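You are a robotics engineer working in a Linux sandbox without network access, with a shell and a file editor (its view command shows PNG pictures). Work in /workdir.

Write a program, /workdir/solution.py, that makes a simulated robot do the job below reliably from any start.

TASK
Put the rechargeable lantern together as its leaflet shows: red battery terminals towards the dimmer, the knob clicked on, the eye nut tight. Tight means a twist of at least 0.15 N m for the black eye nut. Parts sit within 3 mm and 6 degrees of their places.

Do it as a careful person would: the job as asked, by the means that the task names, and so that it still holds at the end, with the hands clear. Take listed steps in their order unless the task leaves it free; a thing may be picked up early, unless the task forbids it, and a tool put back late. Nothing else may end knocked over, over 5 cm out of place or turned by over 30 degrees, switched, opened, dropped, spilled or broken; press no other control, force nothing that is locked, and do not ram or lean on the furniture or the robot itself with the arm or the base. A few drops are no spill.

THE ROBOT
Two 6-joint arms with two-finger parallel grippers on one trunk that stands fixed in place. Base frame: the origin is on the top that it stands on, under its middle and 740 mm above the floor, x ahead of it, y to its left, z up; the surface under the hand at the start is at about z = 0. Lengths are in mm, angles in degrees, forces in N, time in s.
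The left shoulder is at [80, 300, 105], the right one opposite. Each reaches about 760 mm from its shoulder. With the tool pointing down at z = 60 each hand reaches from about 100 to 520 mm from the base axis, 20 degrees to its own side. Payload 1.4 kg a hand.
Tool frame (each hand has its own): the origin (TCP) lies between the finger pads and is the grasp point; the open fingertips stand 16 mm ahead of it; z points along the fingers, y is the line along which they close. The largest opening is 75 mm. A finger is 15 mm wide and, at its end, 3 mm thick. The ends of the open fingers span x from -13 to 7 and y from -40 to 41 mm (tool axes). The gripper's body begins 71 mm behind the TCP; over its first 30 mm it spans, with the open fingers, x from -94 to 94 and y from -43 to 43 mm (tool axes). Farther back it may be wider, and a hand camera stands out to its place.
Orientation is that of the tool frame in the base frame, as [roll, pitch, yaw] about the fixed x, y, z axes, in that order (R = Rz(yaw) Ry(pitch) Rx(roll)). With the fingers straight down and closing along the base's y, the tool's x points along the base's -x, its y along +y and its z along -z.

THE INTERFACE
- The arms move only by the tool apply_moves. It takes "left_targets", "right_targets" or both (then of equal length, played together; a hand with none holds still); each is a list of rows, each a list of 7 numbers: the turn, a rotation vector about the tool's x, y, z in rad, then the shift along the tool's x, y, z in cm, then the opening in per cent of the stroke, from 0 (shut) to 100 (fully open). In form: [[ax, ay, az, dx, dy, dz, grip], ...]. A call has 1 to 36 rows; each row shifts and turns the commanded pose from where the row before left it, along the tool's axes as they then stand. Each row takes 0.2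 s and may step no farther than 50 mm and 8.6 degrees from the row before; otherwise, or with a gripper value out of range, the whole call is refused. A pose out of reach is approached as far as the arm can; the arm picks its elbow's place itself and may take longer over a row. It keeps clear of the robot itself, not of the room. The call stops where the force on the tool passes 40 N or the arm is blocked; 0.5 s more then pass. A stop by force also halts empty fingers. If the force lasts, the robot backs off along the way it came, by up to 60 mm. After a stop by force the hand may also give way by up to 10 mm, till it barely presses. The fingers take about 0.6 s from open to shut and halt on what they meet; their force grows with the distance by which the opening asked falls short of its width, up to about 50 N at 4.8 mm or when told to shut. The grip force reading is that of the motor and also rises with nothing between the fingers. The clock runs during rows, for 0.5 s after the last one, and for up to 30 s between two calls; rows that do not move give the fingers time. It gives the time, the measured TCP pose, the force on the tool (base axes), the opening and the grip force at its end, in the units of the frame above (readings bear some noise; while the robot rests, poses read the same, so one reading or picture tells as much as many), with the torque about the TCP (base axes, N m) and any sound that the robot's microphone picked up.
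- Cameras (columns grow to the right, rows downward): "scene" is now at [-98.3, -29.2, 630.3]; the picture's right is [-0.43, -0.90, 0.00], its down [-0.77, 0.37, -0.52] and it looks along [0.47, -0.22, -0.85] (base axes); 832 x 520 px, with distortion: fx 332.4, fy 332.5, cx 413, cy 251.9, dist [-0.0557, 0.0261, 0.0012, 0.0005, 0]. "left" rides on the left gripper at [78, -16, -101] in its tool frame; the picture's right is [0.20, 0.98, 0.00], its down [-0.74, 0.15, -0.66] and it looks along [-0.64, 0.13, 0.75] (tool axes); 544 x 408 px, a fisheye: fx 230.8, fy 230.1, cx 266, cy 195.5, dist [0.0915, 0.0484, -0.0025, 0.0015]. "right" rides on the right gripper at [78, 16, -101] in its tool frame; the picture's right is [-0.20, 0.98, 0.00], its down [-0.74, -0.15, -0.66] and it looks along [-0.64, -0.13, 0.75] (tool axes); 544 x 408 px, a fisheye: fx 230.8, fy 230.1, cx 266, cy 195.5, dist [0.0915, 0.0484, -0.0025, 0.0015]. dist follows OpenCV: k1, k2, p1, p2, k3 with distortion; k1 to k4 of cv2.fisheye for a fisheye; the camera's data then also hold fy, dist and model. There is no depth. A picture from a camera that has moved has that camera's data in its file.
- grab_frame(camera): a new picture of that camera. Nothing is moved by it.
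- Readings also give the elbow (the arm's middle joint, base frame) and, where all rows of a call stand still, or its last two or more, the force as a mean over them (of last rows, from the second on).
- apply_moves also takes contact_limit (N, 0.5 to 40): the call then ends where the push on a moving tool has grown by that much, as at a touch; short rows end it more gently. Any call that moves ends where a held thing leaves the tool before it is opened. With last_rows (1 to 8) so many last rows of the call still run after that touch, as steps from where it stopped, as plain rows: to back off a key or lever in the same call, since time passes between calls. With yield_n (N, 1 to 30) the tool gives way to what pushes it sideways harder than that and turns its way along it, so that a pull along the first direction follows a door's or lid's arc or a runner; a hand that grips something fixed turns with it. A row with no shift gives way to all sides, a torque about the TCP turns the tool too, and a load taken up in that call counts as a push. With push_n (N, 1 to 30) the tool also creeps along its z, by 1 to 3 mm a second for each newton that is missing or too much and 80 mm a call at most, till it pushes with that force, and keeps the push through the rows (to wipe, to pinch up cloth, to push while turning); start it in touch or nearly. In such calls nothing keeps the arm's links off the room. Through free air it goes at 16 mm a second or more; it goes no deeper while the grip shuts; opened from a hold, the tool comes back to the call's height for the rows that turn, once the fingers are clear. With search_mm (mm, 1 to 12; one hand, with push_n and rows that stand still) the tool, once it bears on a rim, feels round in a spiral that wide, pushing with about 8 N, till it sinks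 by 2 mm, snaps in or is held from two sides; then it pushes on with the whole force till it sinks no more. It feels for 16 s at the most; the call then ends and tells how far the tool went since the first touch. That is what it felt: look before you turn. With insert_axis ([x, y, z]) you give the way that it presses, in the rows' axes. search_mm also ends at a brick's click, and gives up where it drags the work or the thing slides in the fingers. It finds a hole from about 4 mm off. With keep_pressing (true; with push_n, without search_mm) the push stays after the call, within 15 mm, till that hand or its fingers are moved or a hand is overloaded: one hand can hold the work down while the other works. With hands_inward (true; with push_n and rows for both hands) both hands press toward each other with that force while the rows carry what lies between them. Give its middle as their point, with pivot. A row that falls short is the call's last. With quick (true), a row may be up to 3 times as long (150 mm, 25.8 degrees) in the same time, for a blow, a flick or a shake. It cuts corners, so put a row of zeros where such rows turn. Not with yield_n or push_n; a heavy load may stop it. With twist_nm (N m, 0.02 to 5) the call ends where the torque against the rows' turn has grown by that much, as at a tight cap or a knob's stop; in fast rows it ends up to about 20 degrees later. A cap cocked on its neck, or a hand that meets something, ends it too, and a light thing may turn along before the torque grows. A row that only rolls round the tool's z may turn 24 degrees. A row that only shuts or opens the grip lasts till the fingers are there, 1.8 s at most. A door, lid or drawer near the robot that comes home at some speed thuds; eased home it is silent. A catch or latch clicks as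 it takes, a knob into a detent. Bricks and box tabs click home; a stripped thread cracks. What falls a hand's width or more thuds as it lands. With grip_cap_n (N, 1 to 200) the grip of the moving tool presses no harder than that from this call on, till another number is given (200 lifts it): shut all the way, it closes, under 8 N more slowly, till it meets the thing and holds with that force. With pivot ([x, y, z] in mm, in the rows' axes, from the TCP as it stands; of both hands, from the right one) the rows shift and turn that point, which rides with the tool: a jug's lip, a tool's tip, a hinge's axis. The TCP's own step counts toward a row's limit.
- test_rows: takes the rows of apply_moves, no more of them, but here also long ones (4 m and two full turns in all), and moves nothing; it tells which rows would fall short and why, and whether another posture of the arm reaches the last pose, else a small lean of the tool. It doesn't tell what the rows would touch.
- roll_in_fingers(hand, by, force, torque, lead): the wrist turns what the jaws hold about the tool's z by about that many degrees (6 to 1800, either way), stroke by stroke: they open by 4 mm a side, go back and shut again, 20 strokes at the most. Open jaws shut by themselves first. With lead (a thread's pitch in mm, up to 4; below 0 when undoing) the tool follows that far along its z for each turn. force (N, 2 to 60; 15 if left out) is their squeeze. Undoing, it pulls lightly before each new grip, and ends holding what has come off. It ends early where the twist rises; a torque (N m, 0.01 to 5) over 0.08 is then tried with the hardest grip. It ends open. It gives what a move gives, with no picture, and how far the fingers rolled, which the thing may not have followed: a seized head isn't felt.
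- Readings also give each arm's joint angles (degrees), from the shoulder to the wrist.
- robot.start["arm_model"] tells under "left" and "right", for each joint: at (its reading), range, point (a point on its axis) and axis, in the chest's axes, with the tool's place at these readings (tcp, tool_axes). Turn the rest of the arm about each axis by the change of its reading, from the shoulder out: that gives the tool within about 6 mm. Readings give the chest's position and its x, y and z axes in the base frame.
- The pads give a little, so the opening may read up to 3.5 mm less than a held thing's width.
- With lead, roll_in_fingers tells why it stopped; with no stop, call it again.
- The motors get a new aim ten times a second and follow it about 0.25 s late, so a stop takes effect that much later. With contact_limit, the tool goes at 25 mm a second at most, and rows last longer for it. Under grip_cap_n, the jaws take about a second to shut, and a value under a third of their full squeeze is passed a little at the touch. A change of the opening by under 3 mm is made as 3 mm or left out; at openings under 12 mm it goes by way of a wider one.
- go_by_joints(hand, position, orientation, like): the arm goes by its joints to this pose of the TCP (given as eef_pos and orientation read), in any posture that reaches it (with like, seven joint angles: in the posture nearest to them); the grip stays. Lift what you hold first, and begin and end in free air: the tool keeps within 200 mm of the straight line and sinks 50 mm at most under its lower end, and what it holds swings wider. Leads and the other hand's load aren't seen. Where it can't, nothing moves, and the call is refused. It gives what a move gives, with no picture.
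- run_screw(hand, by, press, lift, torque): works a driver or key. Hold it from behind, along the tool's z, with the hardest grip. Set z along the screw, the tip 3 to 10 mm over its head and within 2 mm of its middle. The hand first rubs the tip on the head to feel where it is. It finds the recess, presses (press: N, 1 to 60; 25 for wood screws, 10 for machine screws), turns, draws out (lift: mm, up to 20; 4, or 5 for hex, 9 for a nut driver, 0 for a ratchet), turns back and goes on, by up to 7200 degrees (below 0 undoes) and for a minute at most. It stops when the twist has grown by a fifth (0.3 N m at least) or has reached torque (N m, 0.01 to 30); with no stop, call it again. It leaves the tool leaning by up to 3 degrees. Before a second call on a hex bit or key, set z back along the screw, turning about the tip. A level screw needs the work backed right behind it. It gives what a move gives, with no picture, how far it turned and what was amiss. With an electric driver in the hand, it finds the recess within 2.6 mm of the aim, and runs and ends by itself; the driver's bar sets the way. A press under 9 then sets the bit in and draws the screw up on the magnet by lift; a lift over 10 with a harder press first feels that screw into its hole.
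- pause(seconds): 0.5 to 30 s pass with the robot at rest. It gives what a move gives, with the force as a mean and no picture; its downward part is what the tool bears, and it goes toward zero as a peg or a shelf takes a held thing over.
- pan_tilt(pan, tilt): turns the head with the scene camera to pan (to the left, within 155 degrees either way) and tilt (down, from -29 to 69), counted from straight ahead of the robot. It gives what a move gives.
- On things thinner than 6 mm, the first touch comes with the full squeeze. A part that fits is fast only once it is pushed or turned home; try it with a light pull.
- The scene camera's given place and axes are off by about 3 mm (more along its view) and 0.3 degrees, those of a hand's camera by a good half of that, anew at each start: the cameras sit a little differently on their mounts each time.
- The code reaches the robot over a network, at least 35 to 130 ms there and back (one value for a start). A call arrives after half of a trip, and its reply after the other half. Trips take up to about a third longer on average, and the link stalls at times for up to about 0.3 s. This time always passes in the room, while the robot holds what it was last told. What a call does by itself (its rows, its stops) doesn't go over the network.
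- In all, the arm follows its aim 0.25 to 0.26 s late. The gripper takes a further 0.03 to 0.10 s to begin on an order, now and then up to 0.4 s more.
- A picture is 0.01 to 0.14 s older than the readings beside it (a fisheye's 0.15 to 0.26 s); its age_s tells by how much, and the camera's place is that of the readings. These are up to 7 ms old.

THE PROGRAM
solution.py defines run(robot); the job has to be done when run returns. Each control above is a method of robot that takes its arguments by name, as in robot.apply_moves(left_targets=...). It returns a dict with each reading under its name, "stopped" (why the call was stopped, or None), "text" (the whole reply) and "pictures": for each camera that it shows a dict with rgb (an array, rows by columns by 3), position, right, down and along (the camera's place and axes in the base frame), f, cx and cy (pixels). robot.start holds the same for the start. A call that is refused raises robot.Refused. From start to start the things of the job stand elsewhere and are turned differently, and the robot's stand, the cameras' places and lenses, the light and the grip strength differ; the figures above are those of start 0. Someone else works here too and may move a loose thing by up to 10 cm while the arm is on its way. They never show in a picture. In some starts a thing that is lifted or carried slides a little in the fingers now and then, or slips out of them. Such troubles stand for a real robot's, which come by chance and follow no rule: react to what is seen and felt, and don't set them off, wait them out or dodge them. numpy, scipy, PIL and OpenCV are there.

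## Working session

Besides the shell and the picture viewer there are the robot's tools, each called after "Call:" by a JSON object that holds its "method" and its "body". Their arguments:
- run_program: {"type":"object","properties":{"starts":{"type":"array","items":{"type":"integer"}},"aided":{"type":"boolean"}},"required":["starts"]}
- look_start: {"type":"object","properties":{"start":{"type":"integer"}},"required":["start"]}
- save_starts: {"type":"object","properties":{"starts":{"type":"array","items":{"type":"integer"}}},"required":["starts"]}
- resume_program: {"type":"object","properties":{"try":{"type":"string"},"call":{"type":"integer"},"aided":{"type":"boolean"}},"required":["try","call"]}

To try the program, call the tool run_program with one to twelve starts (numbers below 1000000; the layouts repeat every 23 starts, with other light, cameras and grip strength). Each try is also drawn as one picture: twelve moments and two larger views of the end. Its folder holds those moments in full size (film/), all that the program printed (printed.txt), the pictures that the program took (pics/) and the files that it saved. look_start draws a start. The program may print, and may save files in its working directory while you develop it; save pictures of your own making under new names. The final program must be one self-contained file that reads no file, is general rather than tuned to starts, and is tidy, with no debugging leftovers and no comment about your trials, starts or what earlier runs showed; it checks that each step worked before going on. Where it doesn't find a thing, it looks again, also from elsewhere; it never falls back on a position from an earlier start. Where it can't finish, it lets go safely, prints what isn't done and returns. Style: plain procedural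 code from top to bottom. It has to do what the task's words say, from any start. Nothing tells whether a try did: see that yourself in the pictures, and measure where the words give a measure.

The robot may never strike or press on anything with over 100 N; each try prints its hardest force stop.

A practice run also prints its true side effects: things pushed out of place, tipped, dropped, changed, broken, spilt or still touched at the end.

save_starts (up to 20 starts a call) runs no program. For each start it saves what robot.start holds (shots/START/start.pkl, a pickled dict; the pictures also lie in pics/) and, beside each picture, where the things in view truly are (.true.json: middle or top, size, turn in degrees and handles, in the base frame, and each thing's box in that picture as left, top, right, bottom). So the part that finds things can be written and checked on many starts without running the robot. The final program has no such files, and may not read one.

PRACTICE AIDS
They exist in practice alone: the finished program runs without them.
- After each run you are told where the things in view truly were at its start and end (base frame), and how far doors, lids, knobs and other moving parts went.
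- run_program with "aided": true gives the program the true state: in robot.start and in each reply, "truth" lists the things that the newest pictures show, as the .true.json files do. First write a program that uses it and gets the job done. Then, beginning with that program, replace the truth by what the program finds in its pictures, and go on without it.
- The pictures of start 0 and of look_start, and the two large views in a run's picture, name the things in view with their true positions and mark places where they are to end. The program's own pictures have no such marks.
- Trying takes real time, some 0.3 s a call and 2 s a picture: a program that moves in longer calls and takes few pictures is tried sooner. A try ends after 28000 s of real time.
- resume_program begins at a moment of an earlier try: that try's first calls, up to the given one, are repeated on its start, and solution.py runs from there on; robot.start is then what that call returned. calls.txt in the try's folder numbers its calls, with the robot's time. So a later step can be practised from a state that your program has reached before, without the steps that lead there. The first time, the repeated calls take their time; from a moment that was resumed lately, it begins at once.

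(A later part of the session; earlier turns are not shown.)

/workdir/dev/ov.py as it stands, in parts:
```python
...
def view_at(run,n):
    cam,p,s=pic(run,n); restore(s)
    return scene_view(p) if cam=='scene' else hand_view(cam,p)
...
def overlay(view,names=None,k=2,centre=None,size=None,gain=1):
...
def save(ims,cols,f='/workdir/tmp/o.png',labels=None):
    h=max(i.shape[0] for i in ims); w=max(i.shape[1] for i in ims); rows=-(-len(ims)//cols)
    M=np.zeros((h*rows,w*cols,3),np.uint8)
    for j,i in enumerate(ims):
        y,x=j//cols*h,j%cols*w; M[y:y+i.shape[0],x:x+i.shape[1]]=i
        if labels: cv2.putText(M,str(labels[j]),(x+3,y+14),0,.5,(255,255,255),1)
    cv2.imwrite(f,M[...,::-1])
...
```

```bash
cd /workdir/dev && W=170 ./lg 34_240 70 200 | grep -v "refine\|sight" | head -90
```

```text
[ 71] settle(right,<238.7,-42.5,32.3,-134>,1.1) err [-0.55 -0.08 -0.62] [-0.09 0.24 -0.01]
[ 73] set_gap(right,0){'grip_cap_n': 200} gap 21.4 force 50.6
[ 75] check_hold(right,first battery) -> right q0.85 s1 d[-0.26 0.22 0.52 -0.18 0.15 -0.14] held [14.14 0.26 32.88] mid [247.34 -31.02 68.14] yaw -44 tilt 1.0 TRUE [248.0
[ 75] mount(right,first battery)
[ 78] check_hold(right,first battery) -> right q0.87 s0 d[-0.04 0. -0.02 0.03 0.02 0. ] held [14.15 0.3 32.9 ] mid [ 348.47 -127.35 67.76] yaw 21 tilt 1.2 TRUE [352.0, -1
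[ 81] -> 0.0 
[ 81] line_up(right,first battery,0.0)
[ 82] settle(right,<349.8,-146.4,50.9,-70>,2,[14, 0, 33]) err [0.33 0.02 0.02] [0.17 0.13 0.07]
[ 83] check_hold(right,first battery) -> right q0.64 s0 d[ 0.04 -0.01 -0.01 -0.02 -0.05 0.01] held [14.19 0.11 32.87] mid [ 343.49 -128.91 38.09] yaw 20 tilt 0.2 TRUE [34
[ 84] settle(right,<349.8,-146.4,48.9,-70>,0.8,[14, 0, 33]) err [ 0.11 -0.24 0.24] [0.08 0.1 0.06]
[ 84] -> <349.8,-146.4,34.9,-70> 
[ 84] push_in(right,first battery,<349.8,-146.4,34.9,-70>)
[ 84] feel_in(right,first battery,<349.8,-146.4,34.9,-70>,10,0.5,0.6)
[ 87] -> <349.8,-146.4,34.9,-70> 
[ 94] press_home(right,21) z 33.4
[ 96] check_hold(right,first battery) -> right q0.76 s5 d[ 0.21 -17.21 -6.9 -41.46 -1. 3.74] held [29.73 -0.01 22.74] mid [ 344.56 -134.64 9.57] yaw 24 tilt 41.3 TRUE [34
[ 97] line_up(right,first battery,0.0)
[ 97] TROUBLE in settle the right hand cannot reach that far
[ 97] TROUBLE in line_up the right hand cannot reach that far
[ 97] TROUBLE in seat the right hand cannot reach that far
[ 97] TROUBLE in mount the right hand cannot reach that far
[ 97] TROUBLE in place_part the right hand cannot reach that far
[ 97] PRINT Trying again: the right hand cannot reach that far.
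[ 97] recover()
[ 99] plan_rest(right,first battery)
[ 99] -> <257.2,-23.4,25.9,79> lean 90
[ 99] put_down(right,first battery,<257.2,-23.4,25.9,79>)
[ 102] check_hold(right,first battery) -> right q0.84 s2 d[ 0. 0. -0. -0. 0. -0.] held [29.71 -0.03 22.75] mid [236.09 -22.67 80.22] yaw 79 tilt 88.4 TRUE [226.0, -23.0, 
[ 104] TROUBLE in settle something is in the right hand's way
[ 104] TROUBLE in put_down something is in the right hand's way
[ 104] TROUBLE in recover something is in the right hand's way
[ 104] PRINT Trying again: something is in the right hand's way.
[ 104] recover()
[ 106] plan_rest(right,first battery)
[ 106] -> <293.7,-536.3,25.9,-21> lean 90
[ 106] put_down(right,first battery,<293.7,-536.3,25.9,-21>)
[ 111] check_hold(right,first battery) -> right q0.86 s7 d[-0.5 7.94 9.88 31.56 0.71 -2.75] held [20.82 1.22 31.7 ] mid [ 299.78 -512.31 78.46] yaw -22 tilt 58.6 TRUE [30
[ 113] settle(right,<307.9,-507.2,51.6,-109>,1.5) err [ 0.03 0.61 -0.29] [ 0.36 -0.18 0.21]
[ 114] let_go(right)
[ 119] search(right,first battery)
[ 128] support(right,(right,right,right),first battery,(None,<299.1,-526.6,25.0,-15>,(2,2,2,4,4,4))) -> 0.9 0.94 lean 90 q0.93 s3 q0.78 s5 q0.73 s3
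[ 128] support(right,(right,right,right),first battery,(None,<299.0,-526.5,25.0,-15>,(2,2,2,4,4,4))) -> 0.9 0.93 lean 90 q0.93 s3 q0.78 s5 q0.73 s3
[ 128] support(right,(right,right,right),first battery,(None,<299.1,-526.4,25.0,-15>,(2,2,2,4,4,4))) -> 0.9 0.93 lean 90 q0.93 s3 q0.78 s5 q0.73 s6
[ 128] -> True on None fallen True mid [ 304.63 -511.52 23.55] lean 91 TRUE [303.0, -509.0, 25.0] -20.0 90
[ 128] plan_righting(first battery)
[ 128] -> (right,(<-0.0,-7.4,17.0,90>,(17,0,22,(90,270),0)),<300.0,-540.0,0.0,130>) tilt -56/0 > 35/0 lean 91 > 0
[ 128] pick(right,first battery,(<-0.0,-7.4,17.0,90>,(17,0,22,(90,270),0)))
[ 134] settle(right,<304.2,-511.4,56.5,70>,2) err [-0.02 -0.06 0.01] [-0.14 -0.09 0.19]
[ 136] settle(right,<304.3,-510.9,31.7,70>,1.1) err [-0.6 -0.06 -0.28] [ 0.06 -0.17 -0.26]
[ 138] set_gap(right,0){'grip_cap_n': 200} gap 21.4 force 49.5
[ 140] check_hold(right,first battery) -> right q0.78 s0 d[ 0.12 -0.26 0.02 -0.17 0.13 -0.07] held [-4.44 0.12 17.59] mid [ 302.03 -509.37 77.88] yaw -19 tilt 91.0 TRUE [
[ 140] plan_rest(right,first battery)
[ 140] -> <300.0,-540.0,0.0,130> lean 0
[ 140] put_down(right,first battery,<300.0,-540.0,0.0,130>)
[ 144] check_hold(right,first battery) -> right q0.94 s1 d[-0.06 0.03 0.24 -0.02 0.18 -0.01] held [-4.27 0.06 17.41] mid [ 303.76 -540.46 69.73] yaw 130 tilt 1.4 TRUE [30
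[ 145] settle(right,<305.1,-535.9,22.7,-140>,1.5) err [0.08 0.6 0.81] [-0.37 -0.01 -0.42]
[ 146] let_go(right)
[ 149] -> False 
[ 149] search(right,first battery)
[ 158] support(right,(right,right,right),first battery,(None,<302.0,-541.2,0.0,128>,(2,2,2,4,4,4))) -> 1.0 1.01 lean 0 q0.86 s1 q0.90 s4 q0.91 s2
[ 158] support(right,(right,right,right),first battery,(None,<301.9,-541.4,0.0,128>,(2,2,2,4,4,4))) -> 1.0 1.01 lean 0 q0.86 s1 q0.90 s3 q0.91 s2
[ 158] support(right,(right,right,right),first battery,(None,<301.9,-541.2,0.0,127>,(2,2,2,4,4,4))) -> 1.0 1.01 lean 0 q0.86 s1 q0.90 s4 q0.91 s2
[ 158] -> True on None fallen False mid [ 301.49 -541.74 17.5 ] lean 0 TRUE [300.0, -540.0, 17.0] 130.0 0
[ 161] -> True errors [ 0.15 -0.03 -0.04 -1.71 -0.01 -1. ] [ 0.2 1.5 -3.1 -0.2 0.1 0. -6.8 0.9 0. ]
[ 161] plan_part(first battery,24)
[ 161] -> (right,(<-0.0,-14.5,33.2,90>,(17,-10,22,(90,270),-4)),None) tilt 15/0
[ 161] pick(right,first battery,(<-0.0,-14.5,33.2,90>,(17,-10,22,(90,270),-4)))
[ 166] settle(right,<312.0,-530.3,58.2,-140>,2) err [0.95 0.23 1.13] [0.2 0.06 0.07]
[ 171] settle(right,<312.0,-530.2,33.2,-140>,1.1) err [-0.6 -0.01 0.01] [-0.06 0.03 0.19]
[ 173] set_gap(right,0){'grip_cap_n': 200} gap 21.4 force 50.1
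[ 175] check_hold(right,first battery) -> right q0.87 s1 d[ 0.08 -0.2 0.37 -0.31 -0.03 0.1 ] held [ 4.7 0.08 34.62] mid [ 300.7 -538.3 70.49] yaw 130 tilt 0.4 TRUE [300.0
[ 175] mount(right,first battery)
[ 179] check_hold(right,first battery) -> right q0.84 s4 d[ 0.19 -0.28 0.56 -0.47 -0.17 -0.05] held [ 4.58 0.27 34. ] mid [ 345.52 -131.83 65.82] yaw 20 tilt 1.3 TRUE [34
[ 180] -> False 
[ 183] check_hold(right,first battery) -> right q0.84 s2 d[ 0.11 -0.22 0.3 -0.42 -0.14 0.01] held [ 4.42 0.43 33.65] mid [ 391.24 -130.2 66.13] yaw 20 tilt 0.6 TRUE [391.
[ 184] -> False 
[ 187] check_hold(right,first battery) -> right q0.84 s1 d[ 0.1 -0.2 0.11 -0.37 -0.15 0.06] held [ 4.23 0.58 33.49] mid [ 244.73 -128.14 69.09] yaw 20 tilt 0.4 TRUE [243.
[ 191] check_hold(right,first battery) -> right q0.84 s0 d[ 0.07 -0.05 0.13 -0.16 -0.1 0.01] held [ 4.23 0.63 33.36] mid [232.8 -37.49 178.89] yaw 19 tilt 0.6 TRUE [231.0
[ 192] TROUBLE in approach_seat the base does not show
[ 192] TROUBLE in seat the base does not show
[ 192] TROUBLE in mount the base does not show
[ 192] TROUBLE in place_part the base does not show
[ 192] PRINT Trying again: the base does not show.
[ 192] recover()
[ 194] plan_rest(right,first battery)
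[ 194] -> <380.0,-200.0,0.0,0> lean 0
[ 194] put_down(right,first battery,<380.0,-200.0,0.0,0>)
[ 197] check_hold(right,first battery) -> right q0.84 s0 d[-0.03 -0.1 0.05 -0.22 0.03 0.02] held [ 4.12 0.57 33.32] mid [ 381.8 -198.76 74.64] yaw 0 tilt 0.6 TRUE [381.0,
[ 200] settle(right,<379.7,-213.7,36.6,90>,1.5) err [-0.18 0.19 -0.4 ] [0.14 0.14 0.08]
```

```bash
cd /workdir/dev && W=220 ./lg 34_249 190 440 | grep -v "refine(\w*,\(first\|second\)\|sight" | head -70; echo ....; W=170 ./lg 34_251 168 195 | grep -v "refine\|sight" | head -30
```

```text
[ 190] settle(right,<231.9,-110.9,57.3,-89>,2,[23, 1, 30]) err [-0.96 0.23 0.41] [-0.41 0.09 0.37]
[ 191] check_hold(right,second battery) -> right q0.72 s5 d[-0.45 0.21 -0.37 0.37 0.2 -0.04] held [24.05 0.85 29.48] mid [ 229.78 -102.59 37.84] yaw 91 tilt 1.2 TRUE [228.0, -101.0, 38.0] 91.0 1
[ 191] refine(right,base) -> True q0.87 s7 <233.4,-76.0,0.0,91>
[ 195] settle(right,<231.5,-110.0,55.7,-88>,0.8,[23, 1, 30]) err [-0.81 -0.05 -0. ] [-0.16 0.01 -0.17]
[ 195] -> <231.5,-110.0,41.7,-88> 
[ 195] push_in(right,second battery,<231.5,-110.0,41.7,-88>)
[ 195] feel_in(right,second battery,<231.5,-110.0,41.7,-88>,10,0.5,0.6)
[ 197] -> <231.5,-110.0,41.7,-88> 
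[ 204] press_home(right,21) z 40.2
[ 206] check_hold(right,second battery) -> right q0.52 s0 d[ 0.01 -0.03 0.05 -0.13 0.11 -0.05] held [24.05 0.82 29.48] mid [ 229.98 -101.62 21.3 ] yaw 90 tilt 0.4 TRUE [228.0, -99.0, 21.0] 90.0 1
[ 206] refine(right,base) -> True q0.77 s3 <233.2,-76.0,0.0,91>
[ 206] -> <-26.0,3.0,4.5,0> 
[ 206] let_go(right)
[ 212] sits(right,second battery) -> True q0.77 s2 d[-1.57 0.63 -1.28 0.97 -0.67 0.59] [-26. 3. 4.5] tilt [-0. 0.]
[ 212] TRUTH [('tern base', [231.0, -73.0, 79.0], 90.0, 0, [0.0, 159.0]), ('e battery', [227.0, -46.0, 21.0], 91.0, 0, [4.0, 39.0]), ('e battery', [228.0, -99.0, 22.0], 90.0, 1, [4.0, 39.0])]
[ 218] -> False 
[ 221] -> False 
[ 224] -> False 
[ 227] -> False 
[ 227] -> False errors [ 0.33 0.21 -0.06 -0.1 1.87 -4.59] [-0.8 0.9 -0.2 -0.3 0.1 -0. -1.1 -5.2 0. ]
[ 227] survey((dimmer,deck,knob,reflector,column,globe))
[ 248] -> () 
[ 253] -> True errors [ 0.32 0.19 -0.04 -0.1 1.87 -4.59] [-0.7 0.9 -0.2 -0.3 0.1 -0. -1.2 -5.3 0. ]
[ 253] plan_part(dimmer,10)
[ 253] -> (left,(<0.0,0.2,34.1,-90>,(17,0,30,(90,270),0)),<140.0,20.0,0.0,100>) tilt -10/0
[ 253] pick(left,dimmer,(<0.0,0.2,34.1,-90>,(17,0,30,(90,270),0)))
[ 260] settle(left,<412.9,565.0,59.1,-157>,2) err [ 0.69 -0.85 0.32] [ 0.15 -0.14 0.26]
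[ 263] settle(left,<412.8,564.8,34.1,-157>,1.1) err [-0.12 0.34 -0.48] [-0.05 -0.02 0.12]
[ 264] refine(left,dimmer,6) -> True q0.78 s2 <412.4,564.6,-0.0,-67>
[ 265] set_gap(left,0){'grip_cap_n': 35} gap 29.6 force 30.7
[ 267] check_hold(left,dimmer) -> left q0.84 s2 d[-0.27 0.52 -0.43 0.15 0.04 -0.16] held [ 5.48 0.27 31.97] mid [412.71 565.27 78.38] yaw -67 tilt 0.1 TRUE [414.0, 562.0, 79.0] 113.0 0
[ 267] put_down(left,dimmer,<140.0,20.0,0.0,100>)
[ 271] check_hold(left,dimmer) -> left q0.75 s0 d[-0.04 0.1 -0.16 -0.13 -0.15 -0.02] held [ 5.41 0.31 32.14] mid [136.92 12.27 87.3 ] yaw 100 tilt 0.7 TRUE [138.0, 15.0, 87.0] -80.0 0
[ 274] settle(left,<140.1,20.4,38.6,10>,1.5) err [ 0.53 -0.28 1.06] [-0.23 -0.06 0.03]
[ 276] let_go(left)
[ 279] -> False 
[ 282] -> True errors [ 0.31 0.16 0.02 -0.12 1.87 -4.63] [-0.7 0.9 -0.2 -0.3 0.2 -0. -1.5 -5.4 0. ]
[ 282] plan_part(dimmer,24)
[ 282] -> (right,(<-0.6,-1.0,43.1,60>,(26.5,0,13.5,None,-24)),None) tilt -5/0
[ 285] pick(right,dimmer,(<-0.6,-1.0,43.1,60>,(26.5,0,13.5,None,-24)))
[ 291] settle(right,<142.9,18.0,68.1,160>,2) err [0.15 0.04 1.32] [0.12 0.12 0.2 ]
[ 293] settle(right,<142.7,17.7,43.1,160>,1.1) err [-0.11 -0.87 -0.14] [0.31 0.03 0.29]
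[ 294] refine(right,dimmer,6) -> True q0.76 s2 <141.7,18.0,-0.0,100>
[ 295] set_gap(right,0){'grip_cap_n': 35} gap 13.0 force 31.1
[ 297] check_hold(right,dimmer) -> right q0.79 s2 d[-0.96 -1.56 -2.95 -0.1 0.06 -0.66] held [ 3.1 -0.05 45.83] mid [143.34 18.57 75.43] yaw 100 tilt 0.2 TRUE [141.0, 24.0, 78.0] -81.0 0
[ 297] mount(right,dimmer)
[ 300] check_hold(right,dimmer) -> right q0.71 s0 d[ 0.04 0.01 -0.29 0.17 -0.12 -0.01] held [ 3.15 -0.03 46.12] mid [269.1 -24.2 76. ] yaw 91 tilt 0.4 TRUE [266.0, -18.0, 81.0] -90.0 0
[ 303] -> 0.0 
[ 303] line_up(right,dimmer,0.0)
[ 305] settle(right,<269.9,-74.3,66.1,151>,2,[3, 0, 46]) err [ 0.34 -0.48 -0.54] [ 0.08 -0.06 0.29]
[ 306] check_hold(right,dimmer) -> right q0.57 s1 d[-0.18 -0.26 -0.14 -0.22 0.09 -0.4 ] held [ 2.88 0.05 46.2 ] mid [270.79 -75.38 46.07] yaw 90 tilt 0.1 TRUE [268.0, -71.0, 51.0] -90.0 0
[ 306] refine(right,base) -> True q0.73 s3 <232.4,-75.1,0.1,91>
[ 310] settle(right,<269.6,-74.3,64.3,152>,0.8,[3, 0, 46]) err [0.1 0.88 1.39] [-0.09 0.16 -0.05]
[ 310] -> <269.6,-74.3,50.3,152> 
[ 310] push_in(right,dimmer,<269.6,-74.3,50.3,152>)
[ 310] feel_in(right,dimmer,<269.6,-74.3,50.3,152>,10,0.5,1)
[ 361] -> False 
[ 362] line_up(right,dimmer,0.0)
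[ 363] settle(right,<269.6,-74.3,66.3,152>,2,[3, 0, 46]) err [ 0.65 0.33 -0.33] [ 0.09 -0. -0.47]
[ 364] check_hold(right,dimmer) -> right q0.55 s1 d[-0.12 -0.14 0.04 -0.13 0.1 -0.17] held [ 2.68 0.04 46.22] mid [270.92 -74.87 46.62] yaw 91 tilt 0.2 TRUE [268.0, -70.0, 52.0] -89.0 0
[ 364] refine(right,base) -> True q0.74 s1 <232.0,-75.3,0.1,91>
[ 366] settle(right,<269.1,-74.3,64.2,152>,0.8,[3, 0, 46]) err [-0.29 -0.2 -0.45] [-0.07 0.06 0.33]
[ 366] -> <269.1,-74.3,50.2,152> 
[ 366] push_in(right,dimmer,<269.1,-74.3,50.2,152>)
[ 366] feel_in(right,dimmer,<269.1,-74.3,50.2,152>,10,0.5,1)
[ 368] -> <269.1,-74.3,50.2,152> 
[ 373] press_home(right,13) z 55.2
[ 375] check_hold(right,dimmer) -> right q0.58 s0 d[ 0. -0.1 0. -0.15 0.02 -0.17] held [ 2.57 0.12 46.23] mid [269.25 -75.2 35.9 ] yaw 91 tilt 0.3 TRUE [266.0, -71.0, 41.0] -89.0 0
[ 375] refine(right,base) -> True q0.75 s2 <231.9,-75.1,0.1,91>
[ 376] line_up(right,dimmer,0.0)
....
[ 168] check_hold(right,second battery) -> right q0.78 s1 d[-0.85 -0.05 -1.48 -0.16 0.45 -1.33] held [25.31 0.33 28.46] mid [ 277.37 -179.86 36.04] yaw 25 tilt 0.4 TRUE [
[ 169] settle(right,<271.9,-181.7,56.2,-153>,0.8,[24, 0, 28]) err [ 0.3 0.33 -0.32] [0.15 0.03 0.17]
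[ 169] -> <271.9,-181.7,42.2,-153> 
[ 169] push_in(right,second battery,<271.9,-181.7,42.2,-153>)
[ 169] feel_in(right,second battery,<271.9,-181.7,42.2,-153>,10,0.5,0.6)
[ 176] -> <271.1,-182.9,42.2,-153> 
[ 179] !! right hand out of reach, approached as far as the arm can: row 1 (row 1: the arm would meet the robot's body; short by 4.0 mm and 1.0 degrees)
[ 181] !! right hand out of reach, approached as far as the arm can: row 3 (row 3: the arm would meet the robot's body; short by 28.0 mm and 6.0 degrees)
[ 183] !! right hand out of reach, approached as far as the arm can: row 3 (row 3: the arm would meet the robot's body; short by 27.0 mm and 6.0 degrees)
[ 185] !! right hand out of reach, approached as far as the arm can: row 3 (row 3: the arm would meet the robot's body; short by 26.0 mm and 5.0 degrees)
[ 187] press_home(right,21) z 40.6
[ 189] check_hold(right,second battery) -> right q0.56 s2 d[-0.13 -0.05 0.38 0.11 -0.81 -0.6 ] held [25.11 0.26 28.11] mid [ 278.32 -178.22 21.09] yaw 26 tilt 1.4 TRUE [2
[ 189] -> <-26.0,3.0,4.5,0> 
[ 189] let_go(right)
[ 195] sits(right,second battery) -> True q0.84 s1 d[-0.31 -0.45 -1.09 0.76 -0.67 2.16] [-26. 3. 4.5] tilt [-0. 0.]
[ 195] TRUTH [('tern base', [303.0, -167.0, 79.0], 27.0, 0, [0.0, 159.0]), ('e battery', [324.0, -152.0, 22.0], 27.0, 1, [4.0, 40.0]), ('e battery', [278.0, -176.0, 22.0]
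```

```bash
cd /workdir/dev && W=220 ./lg 34_240 175 192 | head -40; SKIP=XXX W=220 ./lg 34_240 200 260 | grep "base" | head -20; python3 - <<'E'
from ov import *
ims=[overlay(view_at('34_240',n),None,2,'base',370) for n in (96,180,184,188)]+[overlay(view_at('34_249',n),None,3,'dimmer',246,1.5) for n in (297,300)]
save(ims,2,labels=[96,180,184,188,297,300])
E
```

```text
[ 175] check_hold(right,first battery) -> right q0.87 s1 d[ 0.08 -0.2 0.37 -0.31 -0.03 0.1 ] held [ 4.7 0.08 34.62] mid [ 300.7 -538.3 70.49] yaw 130 tilt 0.4 TRUE [300.0, -539.0, 70.0] 130.0 0
[ 175] mount(right,first battery)
[ 179] check_hold(right,first battery) -> right q0.84 s4 d[ 0.19 -0.28 0.56 -0.47 -0.17 -0.05] held [ 4.58 0.27 34. ] mid [ 345.52 -131.83 65.82] yaw 20 tilt 1.3 TRUE [346.0, -134.0, 65.0] 20.0 1
[ 180] sight(right,base) -> False m0.04 <320.1,-141.2,-0.0,20>
[ 180] refine(right,base,6) -> False q0.02 s0 <320.1,-141.2,-0.0,20>
[ 180] sight(right,base){'far': True} -> False m0.38 <320.1,-141.2,-0.0,20>
[ 180] -> False 
[ 183] check_hold(right,first battery) -> right q0.84 s2 d[ 0.11 -0.22 0.3 -0.42 -0.14 0.01] held [ 4.42 0.43 33.65] mid [ 391.24 -130.2 66.13] yaw 20 tilt 0.6 TRUE [391.0, -132.0, 66.0] 20.0 1
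[ 184] sight(right,base) -> False m0.09 <320.1,-141.2,-0.0,20>
[ 184] refine(right,base,6) -> False q0.02 s0 <320.1,-141.2,-0.0,20>
[ 184] sight(right,base){'far': True} -> False m0.50 q0.07 s1 <320.1,-141.2,-0.0,20>
[ 184] -> False 
[ 187] check_hold(right,first battery) -> right q0.84 s1 d[ 0.1 -0.2 0.11 -0.37 -0.15 0.06] held [ 4.23 0.58 33.49] mid [ 244.73 -128.14 69.09] yaw 20 tilt 0.4 TRUE [243.0, -130.0, 68.0] 20.0 2
[ 188] sight(right,base) -> False m0.09 <320.1,-141.2,-0.0,20>
[ 188] refine(right,base,6) -> False q0.00 s2 <320.1,-141.2,-0.0,20>
[ 191] check_hold(right,first battery) -> right q0.84 s0 d[ 0.07 -0.05 0.13 -0.16 -0.1 0.01] held [ 4.23 0.63 33.36] mid [232.8 -37.49 178.89] yaw 19 tilt 0.6 TRUE [231.0, -40.0, 176.0] 18.0 2
[ 192] TROUBLE in approach_seat the base does not show
[ 192] TROUBLE in seat the base does not show
[ 192] TROUBLE in mount the base does not show
[ 192] TROUBLE in place_part the base does not show
[ 192] PRINT Trying again: the base does not show.
[ 192] recover()
[ 206] locate(base)
[ 206] examine(right,base)
[ 208] look(right,base)
[ 209] sight(right,base) -> True m0.89 q0.93 s1 q0.93 s2 <261.8,-46.2,-0.0,97>
[ 227] look(right,base)
[ 228] sight(right,base) -> True m0.86 q0.86 s10 <261.8,-46.6,0.0,97>
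[ 233] refine(right,base) -> True q0.84 s1 <262.0,-46.8,0.0,97>
[ 249] refine(right,base) -> True q0.84 s2 <262.0,-46.8,0.0,97>
[ 255] sight(right,base) -> True m0.81 q0.90 s10 <263.0,-46.6,0.0,97>
[ 255] TRUTH [('tern base', [262.0, -49.0, 79.0], 97.0, 0, [0.0, 159.0]), ('e battery', [45.0, 160.0, 17.0], 7.0, 0, [0.0, 35.0]), ('e battery', [256.0, -23.0, 22.0], 97.0, 1, [4.0, 39.0])]
```

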